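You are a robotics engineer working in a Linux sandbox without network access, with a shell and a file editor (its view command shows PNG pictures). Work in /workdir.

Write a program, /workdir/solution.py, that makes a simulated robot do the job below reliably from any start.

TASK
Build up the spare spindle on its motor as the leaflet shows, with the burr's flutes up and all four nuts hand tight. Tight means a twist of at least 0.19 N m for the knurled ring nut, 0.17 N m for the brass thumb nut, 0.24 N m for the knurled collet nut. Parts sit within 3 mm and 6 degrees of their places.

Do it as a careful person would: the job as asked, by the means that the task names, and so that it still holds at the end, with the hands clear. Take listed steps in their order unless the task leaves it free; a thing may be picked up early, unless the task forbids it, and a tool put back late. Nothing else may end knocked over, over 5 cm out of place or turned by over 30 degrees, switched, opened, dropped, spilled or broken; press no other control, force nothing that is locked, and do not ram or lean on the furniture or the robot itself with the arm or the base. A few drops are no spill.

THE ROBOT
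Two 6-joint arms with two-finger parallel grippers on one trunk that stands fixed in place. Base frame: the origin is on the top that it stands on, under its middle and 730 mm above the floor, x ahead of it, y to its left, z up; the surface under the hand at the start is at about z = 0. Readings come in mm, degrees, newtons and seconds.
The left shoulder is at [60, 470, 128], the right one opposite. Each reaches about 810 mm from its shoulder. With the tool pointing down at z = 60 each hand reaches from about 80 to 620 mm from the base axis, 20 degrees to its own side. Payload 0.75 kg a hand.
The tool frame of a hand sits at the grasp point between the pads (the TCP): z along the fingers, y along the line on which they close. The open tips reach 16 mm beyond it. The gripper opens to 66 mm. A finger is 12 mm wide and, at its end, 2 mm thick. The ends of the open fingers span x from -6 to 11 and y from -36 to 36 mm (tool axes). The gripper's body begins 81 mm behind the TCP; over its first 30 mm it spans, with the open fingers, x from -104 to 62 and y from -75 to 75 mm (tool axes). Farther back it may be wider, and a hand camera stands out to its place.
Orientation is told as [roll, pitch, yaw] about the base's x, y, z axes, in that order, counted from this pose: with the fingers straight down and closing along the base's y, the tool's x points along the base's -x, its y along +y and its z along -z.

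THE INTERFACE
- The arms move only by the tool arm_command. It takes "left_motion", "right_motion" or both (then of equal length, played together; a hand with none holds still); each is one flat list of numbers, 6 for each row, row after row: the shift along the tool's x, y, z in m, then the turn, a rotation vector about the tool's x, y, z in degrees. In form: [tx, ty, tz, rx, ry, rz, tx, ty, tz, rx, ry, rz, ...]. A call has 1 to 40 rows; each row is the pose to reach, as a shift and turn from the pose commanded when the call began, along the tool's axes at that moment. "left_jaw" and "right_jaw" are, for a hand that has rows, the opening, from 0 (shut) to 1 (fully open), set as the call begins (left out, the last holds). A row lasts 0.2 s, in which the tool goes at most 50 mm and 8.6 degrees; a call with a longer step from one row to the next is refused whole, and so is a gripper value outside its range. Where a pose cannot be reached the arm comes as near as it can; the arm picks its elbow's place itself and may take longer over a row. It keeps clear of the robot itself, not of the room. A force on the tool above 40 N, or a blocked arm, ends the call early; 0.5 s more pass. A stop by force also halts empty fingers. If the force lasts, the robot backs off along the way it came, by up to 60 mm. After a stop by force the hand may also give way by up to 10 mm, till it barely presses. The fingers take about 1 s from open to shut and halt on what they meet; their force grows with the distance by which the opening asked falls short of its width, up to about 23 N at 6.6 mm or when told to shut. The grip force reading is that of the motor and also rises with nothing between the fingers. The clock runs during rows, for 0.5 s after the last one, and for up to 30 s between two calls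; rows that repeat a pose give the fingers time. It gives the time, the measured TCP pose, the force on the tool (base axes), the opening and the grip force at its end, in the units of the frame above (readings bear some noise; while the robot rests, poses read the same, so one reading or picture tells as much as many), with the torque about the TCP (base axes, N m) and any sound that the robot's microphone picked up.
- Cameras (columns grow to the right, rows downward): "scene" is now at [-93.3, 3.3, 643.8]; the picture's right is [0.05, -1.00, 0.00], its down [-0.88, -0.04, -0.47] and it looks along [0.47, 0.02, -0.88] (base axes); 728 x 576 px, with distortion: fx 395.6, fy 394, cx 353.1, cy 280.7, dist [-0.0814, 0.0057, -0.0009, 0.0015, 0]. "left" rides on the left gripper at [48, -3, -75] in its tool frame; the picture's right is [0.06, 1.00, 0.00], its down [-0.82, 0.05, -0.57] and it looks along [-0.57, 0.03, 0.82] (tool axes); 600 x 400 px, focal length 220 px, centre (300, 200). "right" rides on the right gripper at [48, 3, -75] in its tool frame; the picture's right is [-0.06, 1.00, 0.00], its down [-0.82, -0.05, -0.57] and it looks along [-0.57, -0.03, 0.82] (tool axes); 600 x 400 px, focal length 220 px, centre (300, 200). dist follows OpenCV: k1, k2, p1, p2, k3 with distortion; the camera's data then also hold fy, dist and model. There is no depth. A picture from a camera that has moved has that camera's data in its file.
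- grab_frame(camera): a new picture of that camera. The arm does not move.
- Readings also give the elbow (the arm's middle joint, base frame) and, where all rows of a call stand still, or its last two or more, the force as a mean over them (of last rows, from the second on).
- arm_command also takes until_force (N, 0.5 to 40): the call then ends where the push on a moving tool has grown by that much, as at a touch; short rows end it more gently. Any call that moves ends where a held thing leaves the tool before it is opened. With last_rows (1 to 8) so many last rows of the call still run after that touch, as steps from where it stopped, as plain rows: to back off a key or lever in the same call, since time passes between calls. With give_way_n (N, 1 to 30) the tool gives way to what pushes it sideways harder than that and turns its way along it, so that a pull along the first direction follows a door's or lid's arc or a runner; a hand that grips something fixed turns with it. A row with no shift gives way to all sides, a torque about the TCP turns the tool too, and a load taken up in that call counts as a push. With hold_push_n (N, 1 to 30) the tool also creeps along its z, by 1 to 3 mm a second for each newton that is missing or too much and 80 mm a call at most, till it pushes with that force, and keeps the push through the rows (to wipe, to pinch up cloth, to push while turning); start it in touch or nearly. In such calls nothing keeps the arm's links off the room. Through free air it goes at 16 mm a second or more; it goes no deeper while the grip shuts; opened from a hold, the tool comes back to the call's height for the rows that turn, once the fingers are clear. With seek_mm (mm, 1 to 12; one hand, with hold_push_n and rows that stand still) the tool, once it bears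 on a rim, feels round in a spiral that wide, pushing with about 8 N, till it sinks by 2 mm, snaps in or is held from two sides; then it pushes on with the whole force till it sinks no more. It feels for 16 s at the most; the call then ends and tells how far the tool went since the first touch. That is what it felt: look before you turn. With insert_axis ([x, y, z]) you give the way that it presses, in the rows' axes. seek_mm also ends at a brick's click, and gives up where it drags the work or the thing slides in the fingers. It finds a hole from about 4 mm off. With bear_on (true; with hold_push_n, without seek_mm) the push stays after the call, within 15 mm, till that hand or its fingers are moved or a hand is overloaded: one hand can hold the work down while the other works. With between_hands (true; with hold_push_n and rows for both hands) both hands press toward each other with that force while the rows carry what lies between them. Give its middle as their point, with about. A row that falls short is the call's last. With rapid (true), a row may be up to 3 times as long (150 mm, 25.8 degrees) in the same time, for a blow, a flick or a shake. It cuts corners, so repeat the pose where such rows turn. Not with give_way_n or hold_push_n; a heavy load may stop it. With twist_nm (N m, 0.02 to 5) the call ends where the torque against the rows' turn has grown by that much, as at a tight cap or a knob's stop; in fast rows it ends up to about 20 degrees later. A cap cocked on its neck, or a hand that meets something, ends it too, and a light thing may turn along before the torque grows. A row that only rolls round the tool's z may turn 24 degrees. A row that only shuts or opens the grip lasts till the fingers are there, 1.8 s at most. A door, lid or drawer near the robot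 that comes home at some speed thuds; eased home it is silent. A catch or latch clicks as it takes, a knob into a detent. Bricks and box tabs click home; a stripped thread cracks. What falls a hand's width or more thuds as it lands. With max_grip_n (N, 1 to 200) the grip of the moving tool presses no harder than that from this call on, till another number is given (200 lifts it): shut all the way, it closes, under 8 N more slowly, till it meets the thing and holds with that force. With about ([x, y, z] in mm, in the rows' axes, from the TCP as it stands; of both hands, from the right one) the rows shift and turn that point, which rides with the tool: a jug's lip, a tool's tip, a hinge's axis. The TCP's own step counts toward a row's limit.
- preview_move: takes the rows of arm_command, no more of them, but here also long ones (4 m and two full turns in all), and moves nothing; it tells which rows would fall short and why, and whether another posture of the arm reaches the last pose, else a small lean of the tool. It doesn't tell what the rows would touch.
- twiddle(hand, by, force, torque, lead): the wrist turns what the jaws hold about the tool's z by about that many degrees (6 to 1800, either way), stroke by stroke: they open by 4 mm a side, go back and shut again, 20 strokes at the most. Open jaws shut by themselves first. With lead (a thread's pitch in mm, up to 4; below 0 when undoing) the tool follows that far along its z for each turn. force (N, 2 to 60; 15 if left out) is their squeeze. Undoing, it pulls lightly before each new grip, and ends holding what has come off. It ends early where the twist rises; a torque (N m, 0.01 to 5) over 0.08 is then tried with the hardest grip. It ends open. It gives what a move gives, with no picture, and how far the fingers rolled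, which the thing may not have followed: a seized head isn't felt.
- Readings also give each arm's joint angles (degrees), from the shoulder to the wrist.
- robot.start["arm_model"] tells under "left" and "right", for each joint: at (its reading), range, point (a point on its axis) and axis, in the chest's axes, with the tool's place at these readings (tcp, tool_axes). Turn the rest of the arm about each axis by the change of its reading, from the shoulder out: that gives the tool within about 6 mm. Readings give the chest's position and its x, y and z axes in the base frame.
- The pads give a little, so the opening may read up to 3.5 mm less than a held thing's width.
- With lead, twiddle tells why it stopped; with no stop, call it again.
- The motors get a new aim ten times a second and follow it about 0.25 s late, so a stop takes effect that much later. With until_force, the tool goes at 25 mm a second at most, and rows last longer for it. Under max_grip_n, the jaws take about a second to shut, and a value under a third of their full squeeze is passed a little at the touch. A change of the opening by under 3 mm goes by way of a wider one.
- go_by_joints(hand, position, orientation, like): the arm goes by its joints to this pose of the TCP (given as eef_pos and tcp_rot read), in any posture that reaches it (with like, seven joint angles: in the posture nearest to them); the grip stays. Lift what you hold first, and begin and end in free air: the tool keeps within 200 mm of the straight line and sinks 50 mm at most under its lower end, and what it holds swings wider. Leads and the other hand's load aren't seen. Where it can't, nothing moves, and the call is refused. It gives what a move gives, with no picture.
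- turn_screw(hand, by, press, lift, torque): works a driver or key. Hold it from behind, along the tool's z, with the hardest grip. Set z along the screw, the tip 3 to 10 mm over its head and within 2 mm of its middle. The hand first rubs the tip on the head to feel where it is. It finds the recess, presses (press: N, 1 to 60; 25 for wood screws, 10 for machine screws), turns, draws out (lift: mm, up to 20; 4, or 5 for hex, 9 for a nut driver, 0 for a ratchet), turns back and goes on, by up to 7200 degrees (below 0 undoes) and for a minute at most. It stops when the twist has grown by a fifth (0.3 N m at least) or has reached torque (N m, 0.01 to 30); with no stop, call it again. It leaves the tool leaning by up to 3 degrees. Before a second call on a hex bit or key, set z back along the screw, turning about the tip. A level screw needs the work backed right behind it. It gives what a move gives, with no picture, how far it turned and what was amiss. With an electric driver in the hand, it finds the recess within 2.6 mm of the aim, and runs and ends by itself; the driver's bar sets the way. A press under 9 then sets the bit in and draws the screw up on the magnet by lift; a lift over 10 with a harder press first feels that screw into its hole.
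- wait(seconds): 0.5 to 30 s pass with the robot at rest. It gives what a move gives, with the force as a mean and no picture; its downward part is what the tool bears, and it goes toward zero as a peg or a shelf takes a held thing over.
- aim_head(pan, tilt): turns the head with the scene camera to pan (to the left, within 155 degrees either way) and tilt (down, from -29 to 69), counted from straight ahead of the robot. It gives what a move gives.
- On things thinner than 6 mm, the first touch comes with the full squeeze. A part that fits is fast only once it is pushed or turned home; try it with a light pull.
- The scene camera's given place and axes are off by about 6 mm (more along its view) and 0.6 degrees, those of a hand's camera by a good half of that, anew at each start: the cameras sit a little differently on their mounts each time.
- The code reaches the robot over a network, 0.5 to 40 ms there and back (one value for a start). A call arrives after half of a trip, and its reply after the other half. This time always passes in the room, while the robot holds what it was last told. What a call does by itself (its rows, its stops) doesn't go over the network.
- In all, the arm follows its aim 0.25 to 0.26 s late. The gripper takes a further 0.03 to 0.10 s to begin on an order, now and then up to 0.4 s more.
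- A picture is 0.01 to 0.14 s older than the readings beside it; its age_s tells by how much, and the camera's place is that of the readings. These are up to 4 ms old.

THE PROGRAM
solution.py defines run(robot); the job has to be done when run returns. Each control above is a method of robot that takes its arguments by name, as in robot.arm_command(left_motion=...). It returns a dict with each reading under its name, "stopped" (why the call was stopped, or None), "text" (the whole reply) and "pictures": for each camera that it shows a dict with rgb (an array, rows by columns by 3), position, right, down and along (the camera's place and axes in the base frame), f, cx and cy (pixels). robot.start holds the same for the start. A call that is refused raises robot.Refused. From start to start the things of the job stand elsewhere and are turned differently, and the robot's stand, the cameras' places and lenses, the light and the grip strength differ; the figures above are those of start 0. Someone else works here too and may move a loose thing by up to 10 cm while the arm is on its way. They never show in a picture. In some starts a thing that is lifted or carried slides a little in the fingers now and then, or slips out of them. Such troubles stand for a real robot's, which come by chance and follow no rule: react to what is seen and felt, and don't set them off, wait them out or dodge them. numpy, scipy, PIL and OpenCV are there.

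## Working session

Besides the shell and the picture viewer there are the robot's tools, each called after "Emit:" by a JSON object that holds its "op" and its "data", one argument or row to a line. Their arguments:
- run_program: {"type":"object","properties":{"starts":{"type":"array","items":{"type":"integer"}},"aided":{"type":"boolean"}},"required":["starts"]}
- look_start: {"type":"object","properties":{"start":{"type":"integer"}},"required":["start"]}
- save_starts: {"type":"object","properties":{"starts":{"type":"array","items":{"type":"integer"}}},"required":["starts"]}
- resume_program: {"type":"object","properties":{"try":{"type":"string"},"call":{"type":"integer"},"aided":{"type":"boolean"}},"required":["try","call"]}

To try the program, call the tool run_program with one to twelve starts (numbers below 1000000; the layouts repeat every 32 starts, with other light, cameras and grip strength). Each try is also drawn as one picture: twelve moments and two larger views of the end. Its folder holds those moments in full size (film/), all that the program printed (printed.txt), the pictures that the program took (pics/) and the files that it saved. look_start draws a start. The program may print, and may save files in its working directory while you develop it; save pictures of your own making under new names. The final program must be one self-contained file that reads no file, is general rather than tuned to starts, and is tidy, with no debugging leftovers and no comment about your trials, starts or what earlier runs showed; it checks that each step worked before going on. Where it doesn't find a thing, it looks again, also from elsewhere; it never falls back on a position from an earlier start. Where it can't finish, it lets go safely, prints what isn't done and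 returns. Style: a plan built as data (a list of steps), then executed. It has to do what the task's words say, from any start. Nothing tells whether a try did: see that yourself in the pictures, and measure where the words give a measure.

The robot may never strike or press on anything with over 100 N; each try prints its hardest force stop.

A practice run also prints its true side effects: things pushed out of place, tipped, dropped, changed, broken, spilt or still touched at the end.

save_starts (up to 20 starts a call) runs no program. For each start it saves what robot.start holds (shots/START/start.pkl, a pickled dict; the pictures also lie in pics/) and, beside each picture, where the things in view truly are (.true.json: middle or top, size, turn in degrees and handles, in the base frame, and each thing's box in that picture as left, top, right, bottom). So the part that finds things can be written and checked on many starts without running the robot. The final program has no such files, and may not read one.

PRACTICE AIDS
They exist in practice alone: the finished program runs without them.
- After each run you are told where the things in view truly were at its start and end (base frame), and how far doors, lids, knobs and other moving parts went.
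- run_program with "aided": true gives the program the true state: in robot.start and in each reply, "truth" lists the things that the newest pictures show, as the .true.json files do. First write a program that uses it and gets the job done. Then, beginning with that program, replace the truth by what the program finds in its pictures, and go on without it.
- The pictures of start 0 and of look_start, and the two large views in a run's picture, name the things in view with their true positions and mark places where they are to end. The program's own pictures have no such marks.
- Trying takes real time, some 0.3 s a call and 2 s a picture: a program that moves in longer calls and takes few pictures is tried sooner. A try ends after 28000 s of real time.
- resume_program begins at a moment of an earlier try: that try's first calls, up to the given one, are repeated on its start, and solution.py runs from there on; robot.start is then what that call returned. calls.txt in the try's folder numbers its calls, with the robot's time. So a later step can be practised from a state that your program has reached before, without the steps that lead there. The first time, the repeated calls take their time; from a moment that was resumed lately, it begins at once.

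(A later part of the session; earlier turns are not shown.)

```bash
cd /workdir/dev && cat a_geom.py b_shape.py c_view.py
```

```text
"""Builds up the spare spindle on its motor, step by step as the leaflet shows.

Every part is known by its shape. It is found in the pictures, fitted edge by edge,
picked up, measured again in the fingers and led to its place by eye and by feel.
Lengths are in mm and angles in degrees; a pose is a 4 x 4 matrix.
"""
import contextlib
import functools
import itertools
import math
from dataclasses import dataclass, field

import cv2
import numpy as np
from scipy.spatial.transform import Rotation

# ---------------------------------------------------------------- poses

UP = np.array([0.0, 0.0, 1.0])
DOWN = np.diag([-1.0, 1.0, -1.0])
HANDS = ("left", "right")
norm = np.linalg.norm


def turn(vector):
    return cv2.Rodrigues(np.radians(np.asarray(vector, float)))[0]


def rx(angle):
    return turn((angle, 0, 0))


def ry(angle):
    return turn((0, angle, 0))


def rz(angle):
    return turn((0, 0, angle))


def rotvec(R):
    return Rotation.from_matrix(R[:3, :3]).as_rotvec(degrees=True)


def pose(R=np.eye(3), p=(0, 0, 0)):
    T = np.eye(4)
    T[:3, :3], T[:3, 3] = R, p
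    return T


def shift(x=0.0, y=0.0, z=0.0):
    return pose(p=(x, y, z))


def inv(T):
    return pose(T[:3, :3].T, -T[:3, :3].T @ T[:3, 3])


def carry(T, points):
    return np.asarray(points, float) @ T[:3, :3].T + T[:3, 3]


def nudged(T, step):
    """T shifted by step[:3] and turned by step[3:], along its own axes."""
    return T @ pose(turn(step[3:]), step[:3])


def between(A, B):
    """The step that nudges A into B."""
    D = inv(A) @ B
    return np.r_[D[:3, 3], rotvec(D)]


def unit(v):
    return v / np.maximum(norm(v, axis=-1, keepdims=True), 1e-9)


def angle(a, b):
    return float(np.degrees(np.arccos(np.clip(unit(a) @ unit(b), -1, 1))))


def swing(a, b):
    """The least rotation that turns direction a into b."""
    axis = np.cross(a, b)
    if norm(axis) < 1e-9:
        axis = np.cross(a, (1.0, 0.3, 0.1))
    return turn(unit(axis) * angle(a, b))


def heading(v):
    return float(np.degrees(np.arctan2(v[1], v[0])))


def level(degrees):
    """The level direction, or directions, at these headings."""
    radians = np.radians(degrees)
    return np.array([np.cos(radians), np.sin(radians), 0 * radians]).T


def wrap(degrees, period=360.0):
    return (degrees + period / 2) % period - period / 2
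from a_geom import *

# ---------------------------------------------------------------- shapes

QUARTER_TURN = rz(-90)
SLABS = np.array([[1, 0], [0, 1], [0.5 ** 0.5, 0.5 ** 0.5], [0.5 ** 0.5, -0.5 ** 0.5]])


@functools.cache
def round_about(core, radius, step):
    """Points of a rectangle, and normals that lead from them to evenly spread points of its swollen outline."""
    count = max(2, round(np.pi * radius / 2 / step))
    turned = (np.arange(4 * count) + 0.5) * np.pi / 2 / count
    out = np.c_[np.cos(turned), np.sin(turned), 0 * turned]
    base = np.sign(out) * (*core, 0)
    for k, side in itertools.product((0, 1), (-1, 1)):
        count = round(2 * core[k] / step)
        way = np.tile(side * np.eye(3)[1 - k], (count, 1))
        along = np.outer((np.arange(count) + 0.5) * 2 / max(count, 1) - 1, core[k] * np.eye(3)[k])
        base, out = np.r_[base, along + way * core[1 - k]], np.r_[out, way]
    return base, out


@dataclass
class Solid:
    """An upright piece: a rectangle of half sides `core`, swollen by `r` (`r_top` at its top)."""
    z0: float
    z1: float
    r: float
    core: tuple = (0.0, 0.0)
    at: tuple = (0.0, 0.0)
    r_top: float = None
    holes: tuple = ()        # (x, y, radius), open at the top
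    holes_below: tuple = None
    lines: tuple = ()        # (z, radius) of painted rings
    rims: tuple = (True, True)
    bevel: float = 0.0       # by which the lower edges seem to stand above the foot

    def __post_init__(self):
        self.r_top = self.r if self.r_top is None else self.r_top
        self.holes_below = self.holes if self.holes_below is None else self.holes_below

    def outline(self, r, z, step):
        """Points round the piece at height z, and the outward normal at each."""
        base, out = round_about(self.core, self.r, step)
        return base + r * out + (*self.at, z), out

    def edges(self, eye, step):
        """(points, tangents) of the rims and flanks that face the eye."""
        found = []
        slope = (self.r_top - self.r) / (self.z1 - self.z0)
        faces = ((self.z0, self.r, -1, self.holes_below), (self.z1, self.r_top, 1, self.holes))
        for (z, r, way, holes), sharp in zip(faces, self.rims):
            facing = (eye[2] - z) * way > 0
            if sharp:
                p, out = self.outline(r, z + self.bevel * (way < 0), step)
                keep = facing | (((eye - p) * (out - slope * UP)).sum(1) > 0)
                found.append((p[keep], out[keep] @ QUARTER_TURN))
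            rings = [(*self.at, radius) for height, radius in self.lines if height == z and facing]
            for x, y, radius in list(holes) + rings:
                p, out = Solid(0, 1, radius, at=(x, y)).outline(radius, z + self.bevel * (way < 0), step * 0.7)
                found.append((p, out @ QUARTER_TURN))
        n = max(1, round((self.z1 - self.z0) / step))
        rise = (np.arange(n) + 0.5) / n * (self.z1 - self.z0)
        for corner in itertools.product((-1, 1), repeat=2) if any(self.core) else [(0, 0)]:
            centre = np.multiply(corner, self.core) + self.at
            to_eye = eye[:2] - centre
            cosine = (self.r + slope * (eye[2] - self.z0)) / max(norm(to_eye), 1e-6)
            for side in (-1, 1) if abs(cosine) < 0.97 else ():
                out = level(heading(to_eye) + side * np.degrees(np.arccos(cosine)))
                if (out[:2] * corner >= 0).all():
                    along = UP + slope * out
                    found.append((np.r_[centre, self.z0] + self.r * out + rise[:, None] * along, np.tile(along, (n, 1))))
        return found

    def hull(self):
        """Points enough to draw the piece's silhouette."""
        step = max(4.0, max(*self.core, self.z1 - self.z0) / 8)
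        return np.concatenate([self.outline(self.r + t * (self.r_top - self.r), self.z0 + t * (self.z1 - self.z0), step)[0]
                               for t in np.linspace(0, 1, 2 + int((self.z1 - self.z0) / 40))])

    def hides(self, points, eye, skin=0.2):
        """Which of the points this piece hides from the eye."""
        p = points - (*self.at, 0)
        d = eye - points
        d[np.abs(d) < 1e-9] = 1e-9
        r = min(self.r, self.r_top) - skin
        ends = np.array([(self.z0 + skin - p[:, 2]) / d[:, 2], (self.z1 - skin - p[:, 2]) / d[:, 2]])
        near, far = np.maximum(ends.min(0), 0), np.minimum(ends.max(0), 1)
        if any(self.core):
            half = np.abs(SLABS) @ self.core + r * np.abs(SLABS).max(1)
            off, rate = p[:, :2] @ SLABS.T, d[:, :2] @ SLABS.T + 1e-12
            mid, span = -off / rate, half / np.abs(rate)
            near, far = np.maximum(near, (mid - span).max(1)), np.minimum(far, (mid + span).min(1))
        else:
            a, b = (d[:, :2] ** 2).sum(1), (p[:, :2] * d[:, :2]).sum(1)
            span = np.sqrt(np.maximum(b * b - a * ((p[:, :2] ** 2).sum(1) - r * r), 0))
            near, far = np.maximum(near, (-b - span) / a), np.minimum(far, (-b + span) / a)
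        hidden = far > near + 1e-6
        for (x, y, above), (_, _, below) in zip(self.holes, self.holes_below):
            ends = points + np.array([near, far])[:, :, None] * d
            bore = np.where(ends[..., 2] > (self.z0 + self.z1) / 2, above, below) + skin
            hidden &= (np.hypot(ends[..., 0] - x, ends[..., 1] - y) > bore).any(0)
        return hidden

    def skin(self, step):
        """Points spread over the flank and the two faces, with their normals."""
        found = []
        for t in np.linspace(0, 1, max(2, round((self.z1 - self.z0) / step) + 1)):
            found.append(self.outline(self.r + t * (self.r_top - self.r), self.z0 + t * (self.z1 - self.z0), step))
        half = np.add(self.core, max(self.r, self.r_top))
        xy = np.array(list(itertools.product(*(np.linspace(-h, h, max(3, round(2 * h / step) + 1)) for h in half)))) + self.at
        for z, r, way, holes in ((self.z0, self.r, -1, self.holes_below), (self.z1, self.r_top, 1, self.holes)):
            keep = norm(np.maximum(np.abs(xy - self.at) - self.core, 0), axis=1) < r
            for x, y, radius in holes:
                keep &= norm(xy - (x, y), axis=1) > radius
            found.append((np.c_[xy[keep], np.full(keep.sum(), z)], np.tile(way * UP, (keep.sum(), 1))))
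        return tuple(np.concatenate(part) for part in zip(*found))


class Shape:
    """A rigid body made of solids."""

    def __init__(self, *solids):
        self.solids = solids
        corners = np.array([(*(np.add(s.at, way * np.add(s.core, max(s.r, s.r_top)))), z)
                            for s in solids for way, z in ((-1, s.z0), (1, s.z1))])
        self.low, self.high = corners.min(0), corners.max(0)
        self.middle, self.radius = (self.low + self.high) / 2, norm(self.high - self.low) / 2

    @functools.cache
    def skin(self, step):
        return tuple(np.concatenate(part) for part in zip(*(solid.skin(step) for solid in self.solids)))

    def cloud(self):
        return Cloud(self.skin(4)[0])

    def hides(self, points, eye):
        return np.any([solid.hides(points, eye) for solid in self.solids], axis=0)

    def edges(self, eye, step):
        """Points and tangents of the edges that show from the eye."""
        found = [edge for solid in self.solids for edge in solid.edges(eye, step)]
        points, tangents = (np.concatenate(part) for part in zip(*found))
        keep = ~self.hides(points, eye)
        return points[keep], tangents[keep]


@dataclass(eq=False)
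class Body:
    """A shape at its place."""
    shape: Shape
    T: np.ndarray

    @property
    def middle(self):
        return carry(self.T, self.shape.middle)

    def hides(self, points, eye):
        rays, to_middle = eye - points, self.middle - points
        along = np.clip((rays * to_middle).sum(1) / (rays ** 2).sum(1), 0, 1)
        near = norm(to_middle - along[:, None] * rays, axis=1) < self.shape.radius
        if near.any():
            near[near] = self.shape.hides(carry(inv(self.T), points[near]), carry(inv(self.T), eye))
        return near


class Cloud:
    """Points in small bunches, so that those far from anything are passed over at once."""

    def __init__(self, points, size=16):
        bunches = [points]
        while len(bunches[0]) > size:
            bunches = [half for bunch in bunches
                       for half in np.array_split(bunch[np.argsort(bunch[:, np.ptp(bunch, axis=0).argmax()])], 2)]
        self.bunches = np.array([bunch[np.arange(size) % len(bunch)] for bunch in bunches])
        self.middles = self.bunches.mean(1)
        self.radii = norm(self.bunches - self.middles[:, None], axis=2).max(1)


class Obstacles:
    """The solids of some bodies, for asking how near things come to them."""

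    def __init__(self, bodies):
        pairs = [(body, solid) for body in bodies for solid in body.shape.solids]
        self.into = np.array([inv(body.T @ shift(*s.at, (s.z0 + s.z1) / 2))[:3] for body, s in pairs])
        self.sizes = np.array([(*s.core, (s.z1 - s.z0) / 2, max(s.r, s.r_top)) for _, s in pairs])

    @staticmethod
    def outside(into, sizes, points):
        x, y, z = np.moveaxis(np.abs(into[:, :, :3] @ np.swapaxes(points, -1, -2) + into[:, :, 3:]) - sizes[:, :3, None], 1, 0)
        side = np.sqrt(np.maximum(x, 0) ** 2 + np.maximum(y, 0) ** 2) + np.minimum(np.maximum(x, y), 0) - sizes[:, 3:]
        return np.sqrt(np.maximum(side, 0) ** 2 + np.maximum(z, 0) ** 2) + np.minimum(np.maximum(side, z), 0)

    def distance(self, points):
        """How far each point is from the nearest solid (negative inside)."""
        return self.outside(self.into, self.sizes, points).min(0)

    def room(self, cloud, T, within=12.0):
        """How near a cloud at the pose T comes; more than `within` is not worked out."""
        into = self.into @ T
        rough = self.outside(into, self.sizes, cloud.middles)
        solids, bunches = np.nonzero(rough - cloud.radii < min(within, (rough + cloud.radii).min()))
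        return self.outside(into[solids], self.sizes[solids], cloud.bunches[bunches]).min(initial=within)
from b_shape import *

# ---------------------------------------------------------------- pictures


class View:
    """One picture, and where its camera stood."""

    def __init__(self, picture, camera):
        self.f, self.centre = picture["f"], np.array([picture["cx"], picture["cy"]]) - 0.5
        self.camera = camera
        rgb = np.ascontiguousarray(picture["rgb"][:, :, :3])
        if picture.get("dist") is not None:
            given, plain = (np.array([[self.f, 0, self.centre[0]], [0, fy, self.centre[1]], [0, 0, 1]])
                            for fy in (picture.get("fy", self.f), self.f))
            rgb = cv2.undistort(rgb, given, np.array(picture["dist"], float), None, plain)
        self.rgb = rgb
        self.soft = cv2.GaussianBlur(rgb.astype(np.float32), (0, 0), 0.6)
        self.size = np.array(rgb.shape[1::-1])
        self.open = np.pad(np.ones(self.size[::-1] - 8, np.uint8), 4)

    @property
    def eye(self):
        return self.camera[:3, 3]

    def project(self, points):
        q = carry(inv(self.camera), points)
        return np.where(q[..., 2:] > 5, q[..., :2] / np.maximum(q[..., 2:], 5) * self.f + self.centre, -1e4)

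    def rays(self, uv):
        uv = (np.asarray(uv, float) - self.centre) / self.f
        return np.concatenate([uv, np.ones_like(uv[..., :1])], -1) @ self.camera[:3, :3].T

    def on_level(self, uv, z):
        rays = self.rays(uv)
        return self.eye + rays * (z - self.eye[2]) / np.minimum(rays[..., 2:], -1e-6)

    def read(self, image, uv):
        u, v = (np.clip(uv[..., k] + 0.5, 0, self.size[k] - 1).astype(np.int32) for k in (0, 1))
        return image[v, u]

    def outline(self, points, grow=0):
        """A mask of the hull of the points."""
        uv, mask = self.project(points), np.zeros_like(self.open)
        uv = np.clip(uv[uv[:, 0] > -1e4], -9000, 9000)
        if len(uv) > 2:
            hull = cv2.convexHull(uv.round().astype(np.int32))
            cv2.fillConvexPoly(mask, hull, 1)
            cv2.polylines(mask, [hull], True, 1, 2 * grow + 1)
        return mask

    def shows(self, points, covers=()):
        seen = self.read(self.open, self.project(points)) > 0
        for body in covers:
            if seen.any():
                seen[seen] = ~body.hides(points[seen], self.eye)
        return seen

    def discount(self, bodies):
        """Masks the edges of these bodies, so that they do not pass for those of other things."""
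        lines = np.zeros_like(self.open)
        for body in bodies:
            for uv in self.project(carry(body.T, self.trace(body, bodies, 1.5)[0])):
                cv2.circle(lines, uv.round().astype(int).tolist(), 2, 1, -1)
        self.open = self.open & (1 - lines)
        self.__dict__.pop("grain", None)

    def grain(self):
        """At each pixel a vector: its length tells how clear the edge is, its angle is twice the edge's."""
        light = np.log(cv2.GaussianBlur(self.soft, (0, 0), 0.7) + 25)
        plain = light.mean(2, keepdims=True)
        light = 0.6 * plain + 4 * (light - plain)
        gx, gy = (cv2.Sobel(light, -1, k, 1 - k, scale=1 / 8) for k in (1, 0))
        xx, yy, xy = (cv2.transform(a * b, np.ones((1, 3))) for a, b in ((gx, gx), (gy, gy), (gx, gy)))
        scale = self.open / (xx + yy + 0.05 ** 2)
        return cv2.GaussianBlur(cv2.merge([(xx - yy) * scale, 2 * xy * scale]), (0, 0), 1.0)

    def tones(self):
        """The picture with changes of hue, which shadows do not make, brought out."""
        light = np.log(self.soft + 25)
        return 0.8 * self.soft.mean(2, keepdims=True) + 400 * (light - light.mean(2, keepdims=True))

    def trace(self, body, covers=(), spacing=3.0):
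        """The body's edges that this picture should show, in the body's frame."""
        eye = carry(inv(body.T), self.eye)
        step = 1.2 ** round(math.log(max(spacing * norm(eye - body.shape.middle) / self.f, 1.0), 1.2))
        points, tangents = body.shape.edges(eye, step)
        keep = self.shows(carry(body.T, points), covers)
        return points[keep], tangents[keep]

    def linearise(self, T, points, tangents):
        """Pixels and normals of edge points, and how the pixels move as the body is nudged."""
        X = inv(self.camera) @ T
        q = carry(X, points)
        depth = np.maximum(q[:, 2:], 5)
        flat = q[:, :2] / depth
        by_shift = (X[None, :2, :3] - flat[:, :, None] * X[2, :3]) * (self.f / depth)[:, :, None]
        by_turn = np.radians(np.cross(points[:, None], by_shift))
        along = unit((by_shift * tangents[:, None]).sum(2))
        return flat * self.f + self.centre, along[:, ::-1] * (1, -1), np.concatenate([by_shift, by_turn], 2)

    def nearest_edges(self, uv, normals, reach):
        """For each pixel the way along its normal to an edge, and how clear that edge is."""
        s = np.arange(-reach - 1, reach + 1.01, 0.5)
        at = (uv[:, None] + s[None, :, None] * normals[:, None]).astype(np.float32)
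        colours = cv2.remap(self.tones, at, None, cv2.INTER_CUBIC, borderMode=cv2.BORDER_REPLICATE)
        slope = norm(colours[:, 2:] - colours[:, :-2], axis=2)
        peak = (slope[:, 1:-1] >= slope[:, 2:]) & (slope[:, 1:-1] > slope[:, :-2])
        merit = peak * np.minimum(slope[:, 1:-1], 25) * np.exp(-(s[2:-2] / reach) ** 2)
        i, k = np.arange(len(uv)), merit.argmax(1) + 1
        before, top, after = slope[i, k - 1], slope[i, k], slope[i, k + 1]
        way = s[k + 1] + 0.25 * (before - after) / np.minimum(before - 2 * top + after, -1e-6)
        return np.clip(way, -reach, reach), np.clip((top - 2) / 8, 0, 1) * (merit.max(1) > 0)


def edge_scores(body, views, steps, covers=(), spacing=4.0):
    """For each nudge of the body, how much edge lies under its edges; and how many points were tried."""
    scores, count = np.zeros(len(steps)), 0
    for view in views:
        points, tangents = view.trace(body, covers, spacing)
        uv, normals, moves = view.linearise(body.T, points, tangents)
        twice = np.c_[normals[:, 0] ** 2 - normals[:, 1] ** 2, 2 * normals[:, 0] * normals[:, 1]].astype(np.float32)
        if len(points):
            moved = cv2.gemm(steps.astype(np.float32), moves.reshape(-1, 6).T.astype(np.float32), 1, None, 0)
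            found = cv2.remap(view.grain, moved.reshape(len(steps), -1, 2) + uv.astype(np.float32), None, cv2.INTER_NEAREST)
            scores += np.einsum("mnk,nk->m", found, twice)
        count += len(points)
    return scores, count


@dataclass
class Fit:
    T: np.ndarray
    sharpness: np.ndarray     # inverse covariance that the edges alone give
    share: float              # of the edge points that were found
    count: int


def fit(body, views, spread, covers=(), reaches=(4, 3, 2, 1.5), start=None, spacing=3.0):
    """Lays the body's edges on those of the pictures; `spread` is the covariance of body.T."""
    T, belief = body.T if start is None else start, np.linalg.inv(spread)
    for index, reach in enumerate(reaches):
        if index in (0, len(reaches) - 2):
            traces = [(view, *view.trace(Body(body.shape, T), covers, spacing)) for view in views]
        rows = []
        for view, points, tangents in traces:
            if len(points):
                uv, normals, moves = view.linearise(T, points, tangents)
                rows.append(((moves * normals[:, :, None]).sum(1), *view.nearest_edges(uv, normals, reach)))
        if not rows:
            return Fit(T, np.zeros((6, 6)), 0.0, 0)
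        J, way, clear = (np.concatenate(part) for part in zip(*rows))
        step, pull = np.zeros(6), belief @ between(T, body.T)
        for _ in range(5):
            weight = clear / (1 + ((way - J @ step) / (0.2 + reach / 4)) ** 2) ** 2
            sharpness = J.T @ (J * weight[:, None])
            step = np.linalg.solve(sharpness + belief, J.T @ (weight * way) + pull)
        T = nudged(T, step)
    return Fit(T, sharpness, float(np.mean(clear * (np.abs(way - J @ step) < 0.7))), len(way))


def scatter(spread, count):
    """Nudges drawn from a covariance, the same ones at each call."""
    return np.random.default_rng(0).multivariate_normal(np.zeros(6), spread, count, method="eigh")


def spread_of(*sigmas):
    return np.diag(np.square(np.array(sigmas, float)))


def spread_about(spread, T):
    """A covariance of nudges of the pose T, told as nudges of the frame that T is given in."""
    R = T[:3, :3]
    A = np.block([[R, np.radians(np.cross(T[:3, 3], R.T).T)], [np.zeros((3, 3)), R]])
    return A @ spread @ A.T
```

```bash
cd /workdir/dev && cat d_arm.py e_parts.py
```

```text
from c_view import *

# ---------------------------------------------------------------- the arms

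SHOULDERS = {"left": np.array([60.0, 470.0, 128.0]), "right": np.array([60.0, -470.0, 128.0])}
UPPER_ARM, ELBOW_OFFSET, FOREARM, WRIST = 300.0, 60.0, 300.0, 199.7
LOWEST = np.array([-125.0, -100.0, 22.0, -165.0, 12.0, -168.0])
HIGHEST = np.array([125.0, 67.0, 165.0, 165.0, 121.0, 168.0])
LENSES = {"left": pose(turn((-28.07, -26.44, 83.62)), (47.9, -3.0, -74.0)),
          "right": pose(turn((-26.87, -28.49, 90.17)), (47.9, 2.9, -74.3))}
JAW, TIP = 66.0, 16.2
PLAY = np.array([0.15, 0.62, 0.3, 0.11, 0.15, 0.06])      # by which friction holds each joint back
LEEWAY = np.array([4.0, 3.0, 7.0, 8.0, 4.0, 6.0])         # from these working limits to the joints' ends

# The arm as a chain of single motions: (which of the six, joint or None, fixed amount, how far it may be off).
CHAIN = (
    (0, None, 0, 7.0), (1, None, 0, 7.0), (2, None, 0, 4.0), (3, None, 0, 0.4), (4, None, 0, 0.4),
    (5, 0, 0, 2.2), (3, None, 0, 0.3), (0, None, 0, 1.0), (4, 1, 0, 1.2),
    (0, None, ELBOW_OFFSET, 1.0), (2, None, UPPER_ARM, 2.0), (3, None, 0, 0.15), (4, 2, 0, 1.2),
    (2, None, FOREARM, 2.0), (0, None, 0, 0.5), (1, None, 0, 0.7), (5, 3, 0, 2.2), (4, 4, 0, 2.2),
    (3, None, 0, 0.15), (2, None, WRIST, 1.5), (5, 5, 0, 3.0))
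JOINTS = [k for k, link in enumerate(CHAIN) if link[1] is not None]
DOUBT = np.array([link[3] for link in CHAIN] + [0.6, 0.6, 0.6, 0.3, 0.3, 0.3])

# One finger: x, y outward from the pad, z. Its outline at some heights, and the edges its camera sees.
FINGER = ((16.5, -4.0, 8.0, 0.0, 2.0), (-35.0, -19.5, 19.0, 4.8, 24.5), (-55.0, -26.0, 22.0, 6.8, 32.0),
          (-81.0, -26.0, 24.0, 8.0, 36.0))
FINGER_EDGES = np.array([
    [5.85, 0, 16.14, -3.85, 0.2, 16.18], [-2.26, 0.39, 14.43, -24.19, 6.18, -49.54],
    [8.36, 1.7, 16.81, 18.8, 24.29, -35.02], [7.1, 5.1, -27.69, 10.64, 7.33, -46.91],
    [13.28, 7.07, -46.35, 20.61, 8.16, -54.19], [7.47, 8.07, -55.4, 18.69, 8.37, -55.26]]).reshape(-1, 2, 3)
PALM = Shape(Solid(-108, -81, 2, (21, 73)), Solid(-200, -108, 10, (22, 32)),
             Solid(-105, -72, 2, (15, 16), (45, 0)), Solid(-86, -74, 4, (18, 0), (18, 0)),
             Solid(-150, -105, 2, (38, 21), (-64, 0)))


class Trouble(Exception):
    """A move or a step did not come out as it should."""


class Lost(Trouble):
    """A part is no longer where it was: in the fingers, on the bench or on the motor."""


def link_pose(which, amount):
    T = np.eye(4)
    if which < 3:
        T[which, 3] = amount
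    else:
        i, j, c, s = (which + 1) % 3, (which + 2) % 3, math.cos(math.radians(amount)), math.sin(math.radians(amount))
        T[i, i], T[i, j], T[j, i], T[j, j] = c, -s, s, c
    return T


def link_poses(shoulder, q, errors=np.zeros(len(CHAIN))):
    """The frame after each motion of the chain; the last one is the tool."""
    frames = [shoulder]
    for (which, joint, amount, _), error in zip(CHAIN, errors):
        amount = (amount if joint is None else q[joint]) + error
        frames.append(frames[-1] @ link_pose(which, amount) if amount else frames[-1])
    return frames[1:]


def joints_for(T):
    """Joint angles that put the tool of a faultless arm at T, told from its shoulder; the elbow is up."""
    x, y, z = (T[:3, 3] - WRIST * T[:3, 2]).tolist()
    upper, offset = math.hypot(UPPER_ARM, ELBOW_OFFSET), math.atan2(ELBOW_OFFSET, UPPER_ARM)
    bend = math.acos(min(1, max(-1, (x * x + y * y + z * z - upper ** 2 - FOREARM ** 2) / (2 * upper * FOREARM))))
    lift = math.atan2(math.hypot(x, y), z) - math.atan2(FOREARM * math.sin(bend), upper + FOREARM * math.cos(bend))
    waist = math.atan2(y, x)
    c, s, cf, sf = math.cos(waist), math.sin(waist), math.cos(lift + bend), math.sin(lift + bend)
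    M = (np.array([[c * cf, s * cf, -sf], [-s, c, 0], [c * sf, s * sf, cf]]) @ T[:3, :3]).tolist()
    return np.degrees([waist, lift - offset, bend + offset,
                       math.atan2(M[1][2], M[0][2]), math.acos(max(-1, min(1, M[2][2]))), math.atan2(M[2][1], -M[2][0])])


def joint_room(q):
    """Degrees between a posture and the nearest limit; the wrist also keeps off the waist's axis."""
    return float(min(np.minimum(q - LOWEST, HIGHEST - q).min(), (wrist_reach(q) - 60) / 4))


def wrist_reach(q):
    lift, bend = np.radians(q[1:3])
    return UPPER_ARM * math.sin(lift) + ELBOW_OFFSET * math.cos(lift) + FOREARM * math.sin(lift + bend)


def droop(q):
    """By how much the arm's own weight draws the joints past their aim."""
    return np.array([0, 0.003 * (wrist_reach(q) - 270), 0, 0, 0.15, 0])


def both_fingers(points, gap):
    points = points + (0, gap / 2, 0)
    return np.r_[points, points * (1, -1, 1)]


@functools.cache
def finger_skin():
    heights = np.r_[np.arange(16.5, -8, -3.0), np.arange(-11, -82, -7.0)]
    rings = np.array([np.interp(-heights, -np.array(FINGER)[:, 0], column) for column in np.array(FINGER).T]).T
    return np.array([(x, y, z) for z, x0, x1, y0, y1 in rings
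                     for x in np.linspace(x0, x1, 7) for y in np.linspace(y0, y1, 4)
                     if x in (x0, x1) or y in (y0, y1)])


@functools.cache
def hand_clouds(*gaps):
    """The fingertips at these openings, and the rest of the hand."""
    fingers = np.concatenate([both_fingers(finger_skin(), gap) for gap in gaps])
    tips = fingers[:, 2] > -5
    return Cloud(fingers[tips]), Cloud(np.r_[fingers[~tips], PALM.skin(6)[0]], 32)


class FingerEdges:
    """The open fingers as a shape that can be fitted in their own camera's picture."""
    middle = np.zeros(3)

    @staticmethod
    def edges(eye, step):
        share = np.linspace(0.12, 0.88, 14)[:, None, None]
        points = (FINGER_EDGES[:, 0] * (1 - share) + FINGER_EDGES[:, 1] * share).reshape(-1, 3)
        tangents = np.tile(unit(FINGER_EDGES[:, 1] - FINGER_EDGES[:, 0]), (len(share), 1))
        return both_fingers(points, JAW), both_fingers(tangents, 0)


def camera_of(picture):
    axes = np.c_[picture["right"], picture["down"], picture["along"]]
    return pose(Rotation.from_matrix(axes).as_matrix(), picture["position"])


class Arm:
    """One arm: where its tool truly is, learnt from its pictures of the motor, and how to move it there.

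    True poses are told in the motor's frame; `q` are joint angles as the motors read them.
    """

    def __init__(self, robot, hand, stand):
        self.robot, self.hand = robot, hand
        self.shoulder = pose(p=SHOULDERS[hand])
        self.root = stand @ self.shoulder
        self.note(robot.start)
        self.aim = self.read_pose
        picture = robot.start["pictures"][hand]
        self.told_lens = inv(self.read_pose) @ camera_of(picture)
        self.lens = self.find_lens(picture)
        self.errors, self.doubt = np.zeros(len(DOUBT)), np.diag(DOUBT ** 2)
        self.sights, self.drift = [], np.eye(4)
        self.sag, self.was_stopped = np.zeros(6), False
        self.load = None          # what it holds, placed in the tool's frame

    # -- readings

    def note(self, reply):
        self.reply = reply
        roll, pitch, yaw = reply[self.hand + "_tcp_rot"]
        self.read_pose = pose(rz(yaw) @ ry(pitch) @ rx(roll) @ DOWN, reply[self.hand + "_eef_pos"])
        self.q = joints_for(inv(self.shoulder) @ self.read_pose)
        self.gap, self.twist = reply[self.hand + "_finger_gap"], reply[self.hand + "_wrist_torque"][2]
        self.force = reply[self.hand + "_wrist_force"]  # dev

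    @property
    def tool(self):
        return self.tool_at(self.q)

    def tool_at(self, q):
        return self.drift @ link_poses(self.root, q, self.errors)[-1]

    def rough_joints(self, T):
        return joints_for(inv(self.root) @ T) - self.errors[JOINTS]

    def joints(self, T, rounds=3):
        """The readings at which the tool is truly at T."""
        home = inv(self.root)
        q = wanted = joints_for(home @ T)
        for _ in range(rounds):
            q = q + wrap(wanted - joints_for(home @ self.tool_at(q)))
        return q

    # -- learning where the hand is

    def find_lens(self, picture):
        """Where the camera sits on the hand, from the fingers in its picture."""
        view, fingers = View(picture, LENSES[self.hand]), Body(FingerEdges, np.eye(4))
        steps = np.array([(*xyz, 0, 0, 0) for xyz in itertools.product(np.arange(-11, 11.1, 0.8), repeat=3)])
        start = nudged(fingers.T, steps[edge_scores(fingers, [view], steps)[0].argmax()])
        found = fit(fingers, [view], spread_of(4, 4, 4, 0.15, 0.15, 0.15), start=start)
        return inv(found.T) @ LENSES[self.hand]

    def camera_at(self, q):
        """The camera's pose, and how it moves with each error of the chain."""
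        frames = link_poses(self.root, q, self.errors)
        camera = nudged(frames[-1] @ self.lens, self.errors[-6:])
        moves = np.zeros((6, len(DOUBT)))
        for k, (frame, which) in enumerate(zip(frames + [camera] * 6, [link[0] for link in CHAIN] + list(range(6)))):
            axis = frame[:3, which % 3]
            moves[:, k] = np.r_[axis, 0, 0, 0] if which < 3 else np.r_[np.radians(np.cross(frame[:3, 3], axis)), axis]
        return camera, moves

    @property
    def mount(self):
        return nudged(self.lens, self.errors[-6:])

    def snap(self):
        """A new picture, placed by what is known of the arm, with the fingers masked."""
        picture = self.robot.grab_frame(camera=self.hand)["pictures"][self.hand]
        self.q = joints_for(inv(self.shoulder) @ camera_of(picture) @ inv(self.told_lens))
        view = View(picture, self.mount)
        for finger in np.split(both_fingers(finger_skin(), self.gap), 2):
            view.open[view.outline(finger, 2) > 0] = 0
        view.q, view.camera = self.q, self.camera_at(self.q)[0]
        return view

    def sight(self, view, rig, covers=()):
        """Fits the rig in a picture and learns from it; tells whether it was there."""
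        camera, moves = self.camera_at(view.q)
        floor = spread_about(spread_of(0.2, 0.2, 0.2, 0.05, 0.05, 0.05), camera)
        spread = moves @ self.doubt @ moves.T + floor
        view.camera, start, self.drift = camera, rig.T, np.eye(4)
        found = fit(rig, [view], 4 * spread, covers, (3, 2, 1.5), start, 4)
        if found.share < 0.85 or len(self.sights) < 5:
            spread = spread + 9 * floor
            for size in (1.7, 0.15, 0.02):
                steps = scatter(spread * size, 1200)
                start = nudged(start, steps[edge_scores(Body(rig.shape, start), [view], steps, covers, 9)[0].argmax()])
            second = fit(rig, [view], 4 * spread, covers, (6, 4, 3, 2, 1.5), start, 4)
            found = second if second.share > found.share + 0.03 else found
        view.share = found.share
        if found.share * found.count < (80 if len(self.sights) < 3 else 30) or found.share < 0.45:
            return False
        view.camera = inv(found.T) @ camera
        self.sights.append((view.q, view.camera, np.linalg.solve(np.eye(6) + found.sharpness @ floor, found.sharpness)))
        self.learn()
        self.drift = view.camera @ inv(self.camera_at(view.q)[0])
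        return True

    def learn(self):
        """The errors of the chain that best explain all sights so far."""
        for _ in range(3 if len(self.sights) < 6 else 1):
            sharpness, pull = np.diag(DOUBT ** -2), -self.errors / DOUBT ** 2
            for q, seen, weight in self.sights:
                camera, moves = self.camera_at(q)
                miss = between(np.eye(4), seen @ inv(camera))
                if len(self.sights) > 4 and q is not self.sights[-1][0]:
                    weight = weight / (1 + miss @ weight @ miss / 20)
                sharpness += moves.T @ weight @ moves
                pull += moves.T @ weight @ miss
            self.doubt = np.linalg.inv(sharpness)
            self.errors = self.errors + self.doubt @ pull

    # -- moving

    def order(self, aims, jaw=None, **options):
        """Sends poses, as the robot reads them, as rows. Tells why it stopped, if it did."""
        while aims:
            rows = list(itertools.takewhile(lambda row: norm(row[3:]) < 178, (between(self.aim, T) for T in aims[:40])))
            call = {self.hand + "_motion": (np.array(rows) * (1e-3, 1e-3, 1e-3, 1, 1, 1)).ravel().tolist()}
            if jaw is not None:
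                call[self.hand + "_jaw"] = float(np.clip(jaw / JAW, 0, 1))
            self.note(self.robot.arm_command(**call, **options))
            if "out of reach" in self.reply["text"]:
                self.aim = self.read_pose
                self.reset_aim()
                raise Trouble(f"the {self.hand} arm fell short of its way")
            if self.reply["stopped"]:
                self.aim, self.was_stopped = self.aim_after_stop([self.aim] + aims[:len(rows)]), True
                if self.load and "left the tool" in self.reply["stopped"]:
                    name, self.load = self.load.kind.name, None
                    raise Lost(f"the {name} slipped from the fingers")
                return self.reply["stopped"]
            self.aim, aims = aims[len(rows) - 1], aims[len(rows):]
        return None

    def aim_after_stop(self, aims):
        if "row's line" not in self.reply["stopped"]:
            return self.read_pose
        points = [nudged(A, share * between(A, B)) for A, B in itertools.pairwise(aims) for share in np.linspace(0, 1, 21)]
        return min(points, key=lambda T: norm(T[:3, 3] - self.read_pose[:3, 3]))

    def follow(self, path, jaw=None, free=True, **options):
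        """Moves through postures. Each joint is aimed past its goal by what its friction takes."""
        began = stuck = self.q
        told, aims, way = joints_for(inv(self.shoulder) @ self.aim), [self.aim], np.zeros(6)
        for q in path:
            moves = np.abs(q - stuck) > (0.025, 0.04, 0.04, 0.06, 0.06, 0.1)
            way, stuck = np.where(moves, np.sign(q - stuck), way), np.where(moves, q, stuck)
            before, told = told, np.clip(stuck - droop(stuck) + self.sag + way * PLAY, LOWEST - LEEWAY, HIGHEST + LEEWAY)
            for pieces in itertools.count(1):
                piece = [link_poses(self.shoulder, before + (told - before) * (k + 1) / pieces)[-1] for k in range(pieces)]
                steps = [between(A, B) for A, B in itertools.pairwise(aims[-1:] + piece)]
                if all(norm(step[:3]) < 49.5 and norm(step[3:]) < 8.5 for step in steps):
                    break
            aims += piece
        stopped = self.order(aims[1:], jaw, **options)
        if free and not stopped and wrist_reach(stuck) > 200:
            trust = 0.6 if np.abs(stuck - began).max() > 15 else 0.4
            self.sag = np.clip(self.sag + trust * np.clip(stuck - self.q, -0.8, 0.8) * np.abs(way), -1.2, 1.2)
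        return stopped

    def glide(self, T, step=12.0, jaw=None, rests=0, **options):
        """Moves the tool straight to T, by about `step` a row."""
        start = self.tool
        move = between(start, T)
        rows = max(1, math.ceil(max(norm(move[:3]), 3 * norm(move[3:])) / step))
        path = [self.joints(nudged(start, move * (k + 1) / rows)) for k in range(rows)]
        if joint_room(path[-1]) < -3:
            raise Trouble(f"the {self.hand} arm cannot reach there")
        return self.follow(path + path[-1:] * rests, jaw, **options)

    def settle(self, T, near=0.5, tries=4):
        """Corrects till the tool is that near T."""
        for _ in range(tries):
            miss = between(self.tool, T)
            if norm(miss[:3]) < near and norm(miss[3:]) < near + 0.3 or self.glide(T):
                break

    def steered(self, point, xy):
        """The tool's pose if the wrist alone, which has least friction, bends to bring a point of the tool over xy."""
        T = self.tool
        wrist = carry(T, (0, 0, -WRIST))
        lever = carry(T, point) - wrist
        return pose(p=wrist) @ pose(swing(lever, np.r_[xy - wrist[:2], lever[2]])) @ pose(p=-wrist) @ T

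    def steer(self, point, xy, near=0.35, tries=4):
        for _ in range(tries):
            if norm(carry(self.tool, point)[:2] - xy) < near:
                break
            self.glide(self.steered(point, xy))

    def roll(self, degrees, sink=0.0, rate=23.5, jaw=None, **options):
        """Turns the tool about its own axis, by the last joint alone."""
        rows = math.ceil(abs(degrees) / rate)
        return self.order([self.aim @ pose(rz(degrees * k / rows), (0, 0, sink * k / rows)) for k in range(1, rows + 1)],
                          jaw, **options)

    def set_jaw(self, opening, rows=1, **options):
        return self.order([self.aim] * rows, opening, **options)

    def reset_aim(self):
        """Gives the arm its aim outright, after a call that has shifted it by an unknown amount."""
        angles = Rotation.from_matrix(self.aim[:3, :3] @ DOWN).as_euler("xyz", degrees=True)
        with contextlib.suppress(self.robot.Refused):
            self.note(self.robot.go_by_joints(hand=self.hand, position=self.aim[:3, 3].tolist(), orientation=angles.tolist()))
            self.was_stopped = False
from d_arm import *

# ---------------------------------------------------------------- the kit

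MAT, FLANGE, SHAFT_STEP, SHAFT_TOP, STUD_TOP = 12.0, 94.1, 164.5, 216.5, 190.5
STUDS, DOWEL_HOLES = ((0, 49), (0, -49)), ((28, 28), (-28, -28))
BURR_HOLE = (95, -290)

BOARD = Solid(0, MAT, 1, (128, 338), (15.2, 0), rims=(False, True))
RACK = Solid(MAT, 24.2, 3, (17.2, 97), (95, -209.7), rims=(False, True), holes_below=(),
             holes=((95, -130, 4.1), (95, -180, 4.1), (95, -235, 7.5), (*BURR_HOLE, 4.1)))
PLATE = Solid(MAT, 20.2, 2, (56.9, 66.8), rims=(False, True))
RIG = Shape(
    BOARD, RACK, PLATE,
    Solid(MAT, 12.3, 0.2, (7, 75), (-103.8, 0), rims=(False, True)),
    Solid(20, 78.5, 5, (30, 35), rims=(False, False)),
    Solid(78.5, FLANGE, 5.5, (32.5, 54.5), holes=tuple((*at, 4.7) for at in DOWEL_HOLES), holes_below=()),
    Solid(FLANGE, SHAFT_STEP, 12.3),
    Solid(SHAFT_STEP, SHAFT_TOP, 10.7, holes=((0, 0, 8.5),), holes_below=(), rims=(False, True)),
    *(Solid(FLANGE, STUD_TOP, 2.7, at=at) for at in STUDS))

SHEET = Shape(Solid(-3, 0, 0.2, (148.5, 210), (148.5, 0), rims=(False, True)))
SHEET_FOOT = Shape(Solid(0, 6, 1, (96, 210), (96, 0)))
SHEET_LEAN = pose(ry(-60.3), (0, 0, 6))


def ring(height, outer, inner, **more):
    return Solid(0, height, outer, holes=((0, 0, inner),), bevel=0.8, **more)


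@dataclass(eq=False)
class Kind:
    """A sort of part. Its frame is at the middle of its foot, with z along its axis."""
    name: str
    count: int
    colour: str
    shape: Shape
    width: float                  # where it is pinched
    heights: tuple                # at which it may be pinched, the best one first
    either_way: bool = False      # it is the same upside down
    round: bool = True            # else it is the same after half a turn
    lying: float = 90.0           # its tilt when it lies on its side


DOWEL = Kind("steel dowel", 2, "steel", Shape(Solid(0, 30, 3.95, bevel=0.7)), 8, (24, 15), either_way=True)
SHIELD = Kind("end shield", 1, "black", Shape(
    Solid(0, 10.2, 5, (33, 54.8), holes=tuple((*at, 4.3) for at in STUDS) + tuple((*at, 5) for at in DOWEL_HOLES),
          holes_below=()),
    Solid(10.2, 22, 23, holes=((0, 0, 13.5),), holes_below=())), 46, (17,), round=False)
BEARING = Kind("ball bearing", 2, "red", Shape(ring(12, 23.3, 12.8, lines=((12, 15.8), (12, 19.9), (0, 15.8), (0, 19.9)))),
               47, (7,), either_way=True)
SPACER = Kind("brass spacer", 1, "brass", Shape(ring(16, 17, 13)), 34, (9,), either_way=True)
RING_NUT = Kind("knurled ring nut", 1, "blue", Shape(ring(11, 19.7, 12.8)), 40, (6.5,), either_way=True)
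HOUSING = Kind("nose housing", 1, "steel", Shape(
    Solid(0, 76, 29, holes=((0, 0, 11.8),), holes_below=((0, 0, 24.4),), bevel=0.5),
    *(Solid(66.3, 76, 2, (9, 15), (0, side * 43), holes=((0, side * 49, 4.9),), holes_below=((0, side * 49, 3.8),))
      for side in (1, -1))), 58, (64, 48, 38, 30), round=False)
THUMB_NUT = Kind("brass thumb nut", 2, "brass", Shape(
    Solid(0, 4, 7, holes_below=((0, 0, 3.35),)), Solid(4, 15, 10.7, holes=((0, 0, 3.35),), holes_below=())), 22, (10,))
DUST_RING = Kind("dust ring", 1, "orange", Shape(ring(10, 18.9, 11.1)), 38, (6,), either_way=True)
COLLET = Kind("spring collet", 1, "steel", Shape(
    Solid(0, 19, 6.1, r_top=8.3, holes_below=((0, 0, 4.5),), rims=(True, False)),
    Solid(19, 27, 8.3, holes=((0, 0, 3.2),), holes_below=(), rims=(False, True))), 17, (23, 15), lying=84)
BURR = Kind("gold trimming burr", 1, "purple", Shape(Solid(0, 36, 3), Solid(36, 41, 4.4), Solid(41, 62, 3.9, rims=(False, True))),
            8, (52,), lying=88)
COLLET_NUT = Kind("knurled collet nut", 1, "black", Shape(
    Solid(0, 20, 15.7, holes_below=((0, 0, 11),)), Solid(20, 24, 14.6, holes=((0, 0, 5.5),), holes_below=(), rims=(False, True))),
    32, (13,))
KINDS = (SHIELD, HOUSING, BEARING, RING_NUT, DUST_RING, BURR, SPACER, THUMB_NUT, COLLET_NUT, COLLET, DOWEL)


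class Part(Body):
    """A part of the kit, where it is thought to be."""

    def __init__(self, kind, T, flat=True):
        super().__init__(kind.shape, T)
        self.kind, self.flat = kind, flat
        self.score, self.share, self.fitted = 0.0, 0.0, False

    @property
    def tilt(self):
        tilt = angle(self.T[:3, 2], UP)
        return min(tilt, 180 - tilt) if self.kind.either_way else tilt

    def meets(self, other):
        """Whether the two would take up the same room."""
        return Obstacles([other]).room(self.shape.cloud, self.T) < -3


def ground(xy):
    """The height of what a loose part would rest on."""
    heights = np.zeros(len(xy))
    for solid in (BOARD, RACK, PLATE):
        heights[(np.abs(xy - solid.at) < np.add(solid.core, solid.r)).all(1)] = solid.z1
    return heights


def rested(shape, R, xy):
    """The pose of a shape turned by R and let down with its middle over xy."""
    T = pose(R, np.r_[xy, 0] - R @ shape.middle)
    points = carry(T, shape.skin(4)[0])
    return shift(z=(ground(points[:, :2]) - points[:, 2]).max()) @ T


def fixtures(stand):
    """What the arms must keep off besides the kit: the table, the walls and the robot's own mast and feet."""
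    room = Shape(Solid(-40, 0, 1, (900, 1200)), Solid(0, 1200, 1, (900, 50), (0, 640)), Solid(0, 1200, 1, (50, 1200), (430, 0)))
    mast = Shape(Solid(0, 25, 58, at=(8, 0)), Solid(0, 700, 32))
    feet = Shape(*(Solid(0, top, r, at=tuple(SHOULDERS[hand][:2])) for hand in HANDS for top, r in ((15, 108), (110, 80), (190, 70))))
    return [Body(room, np.eye(4)), Body(mast, stand), Body(feet, stand)]
```

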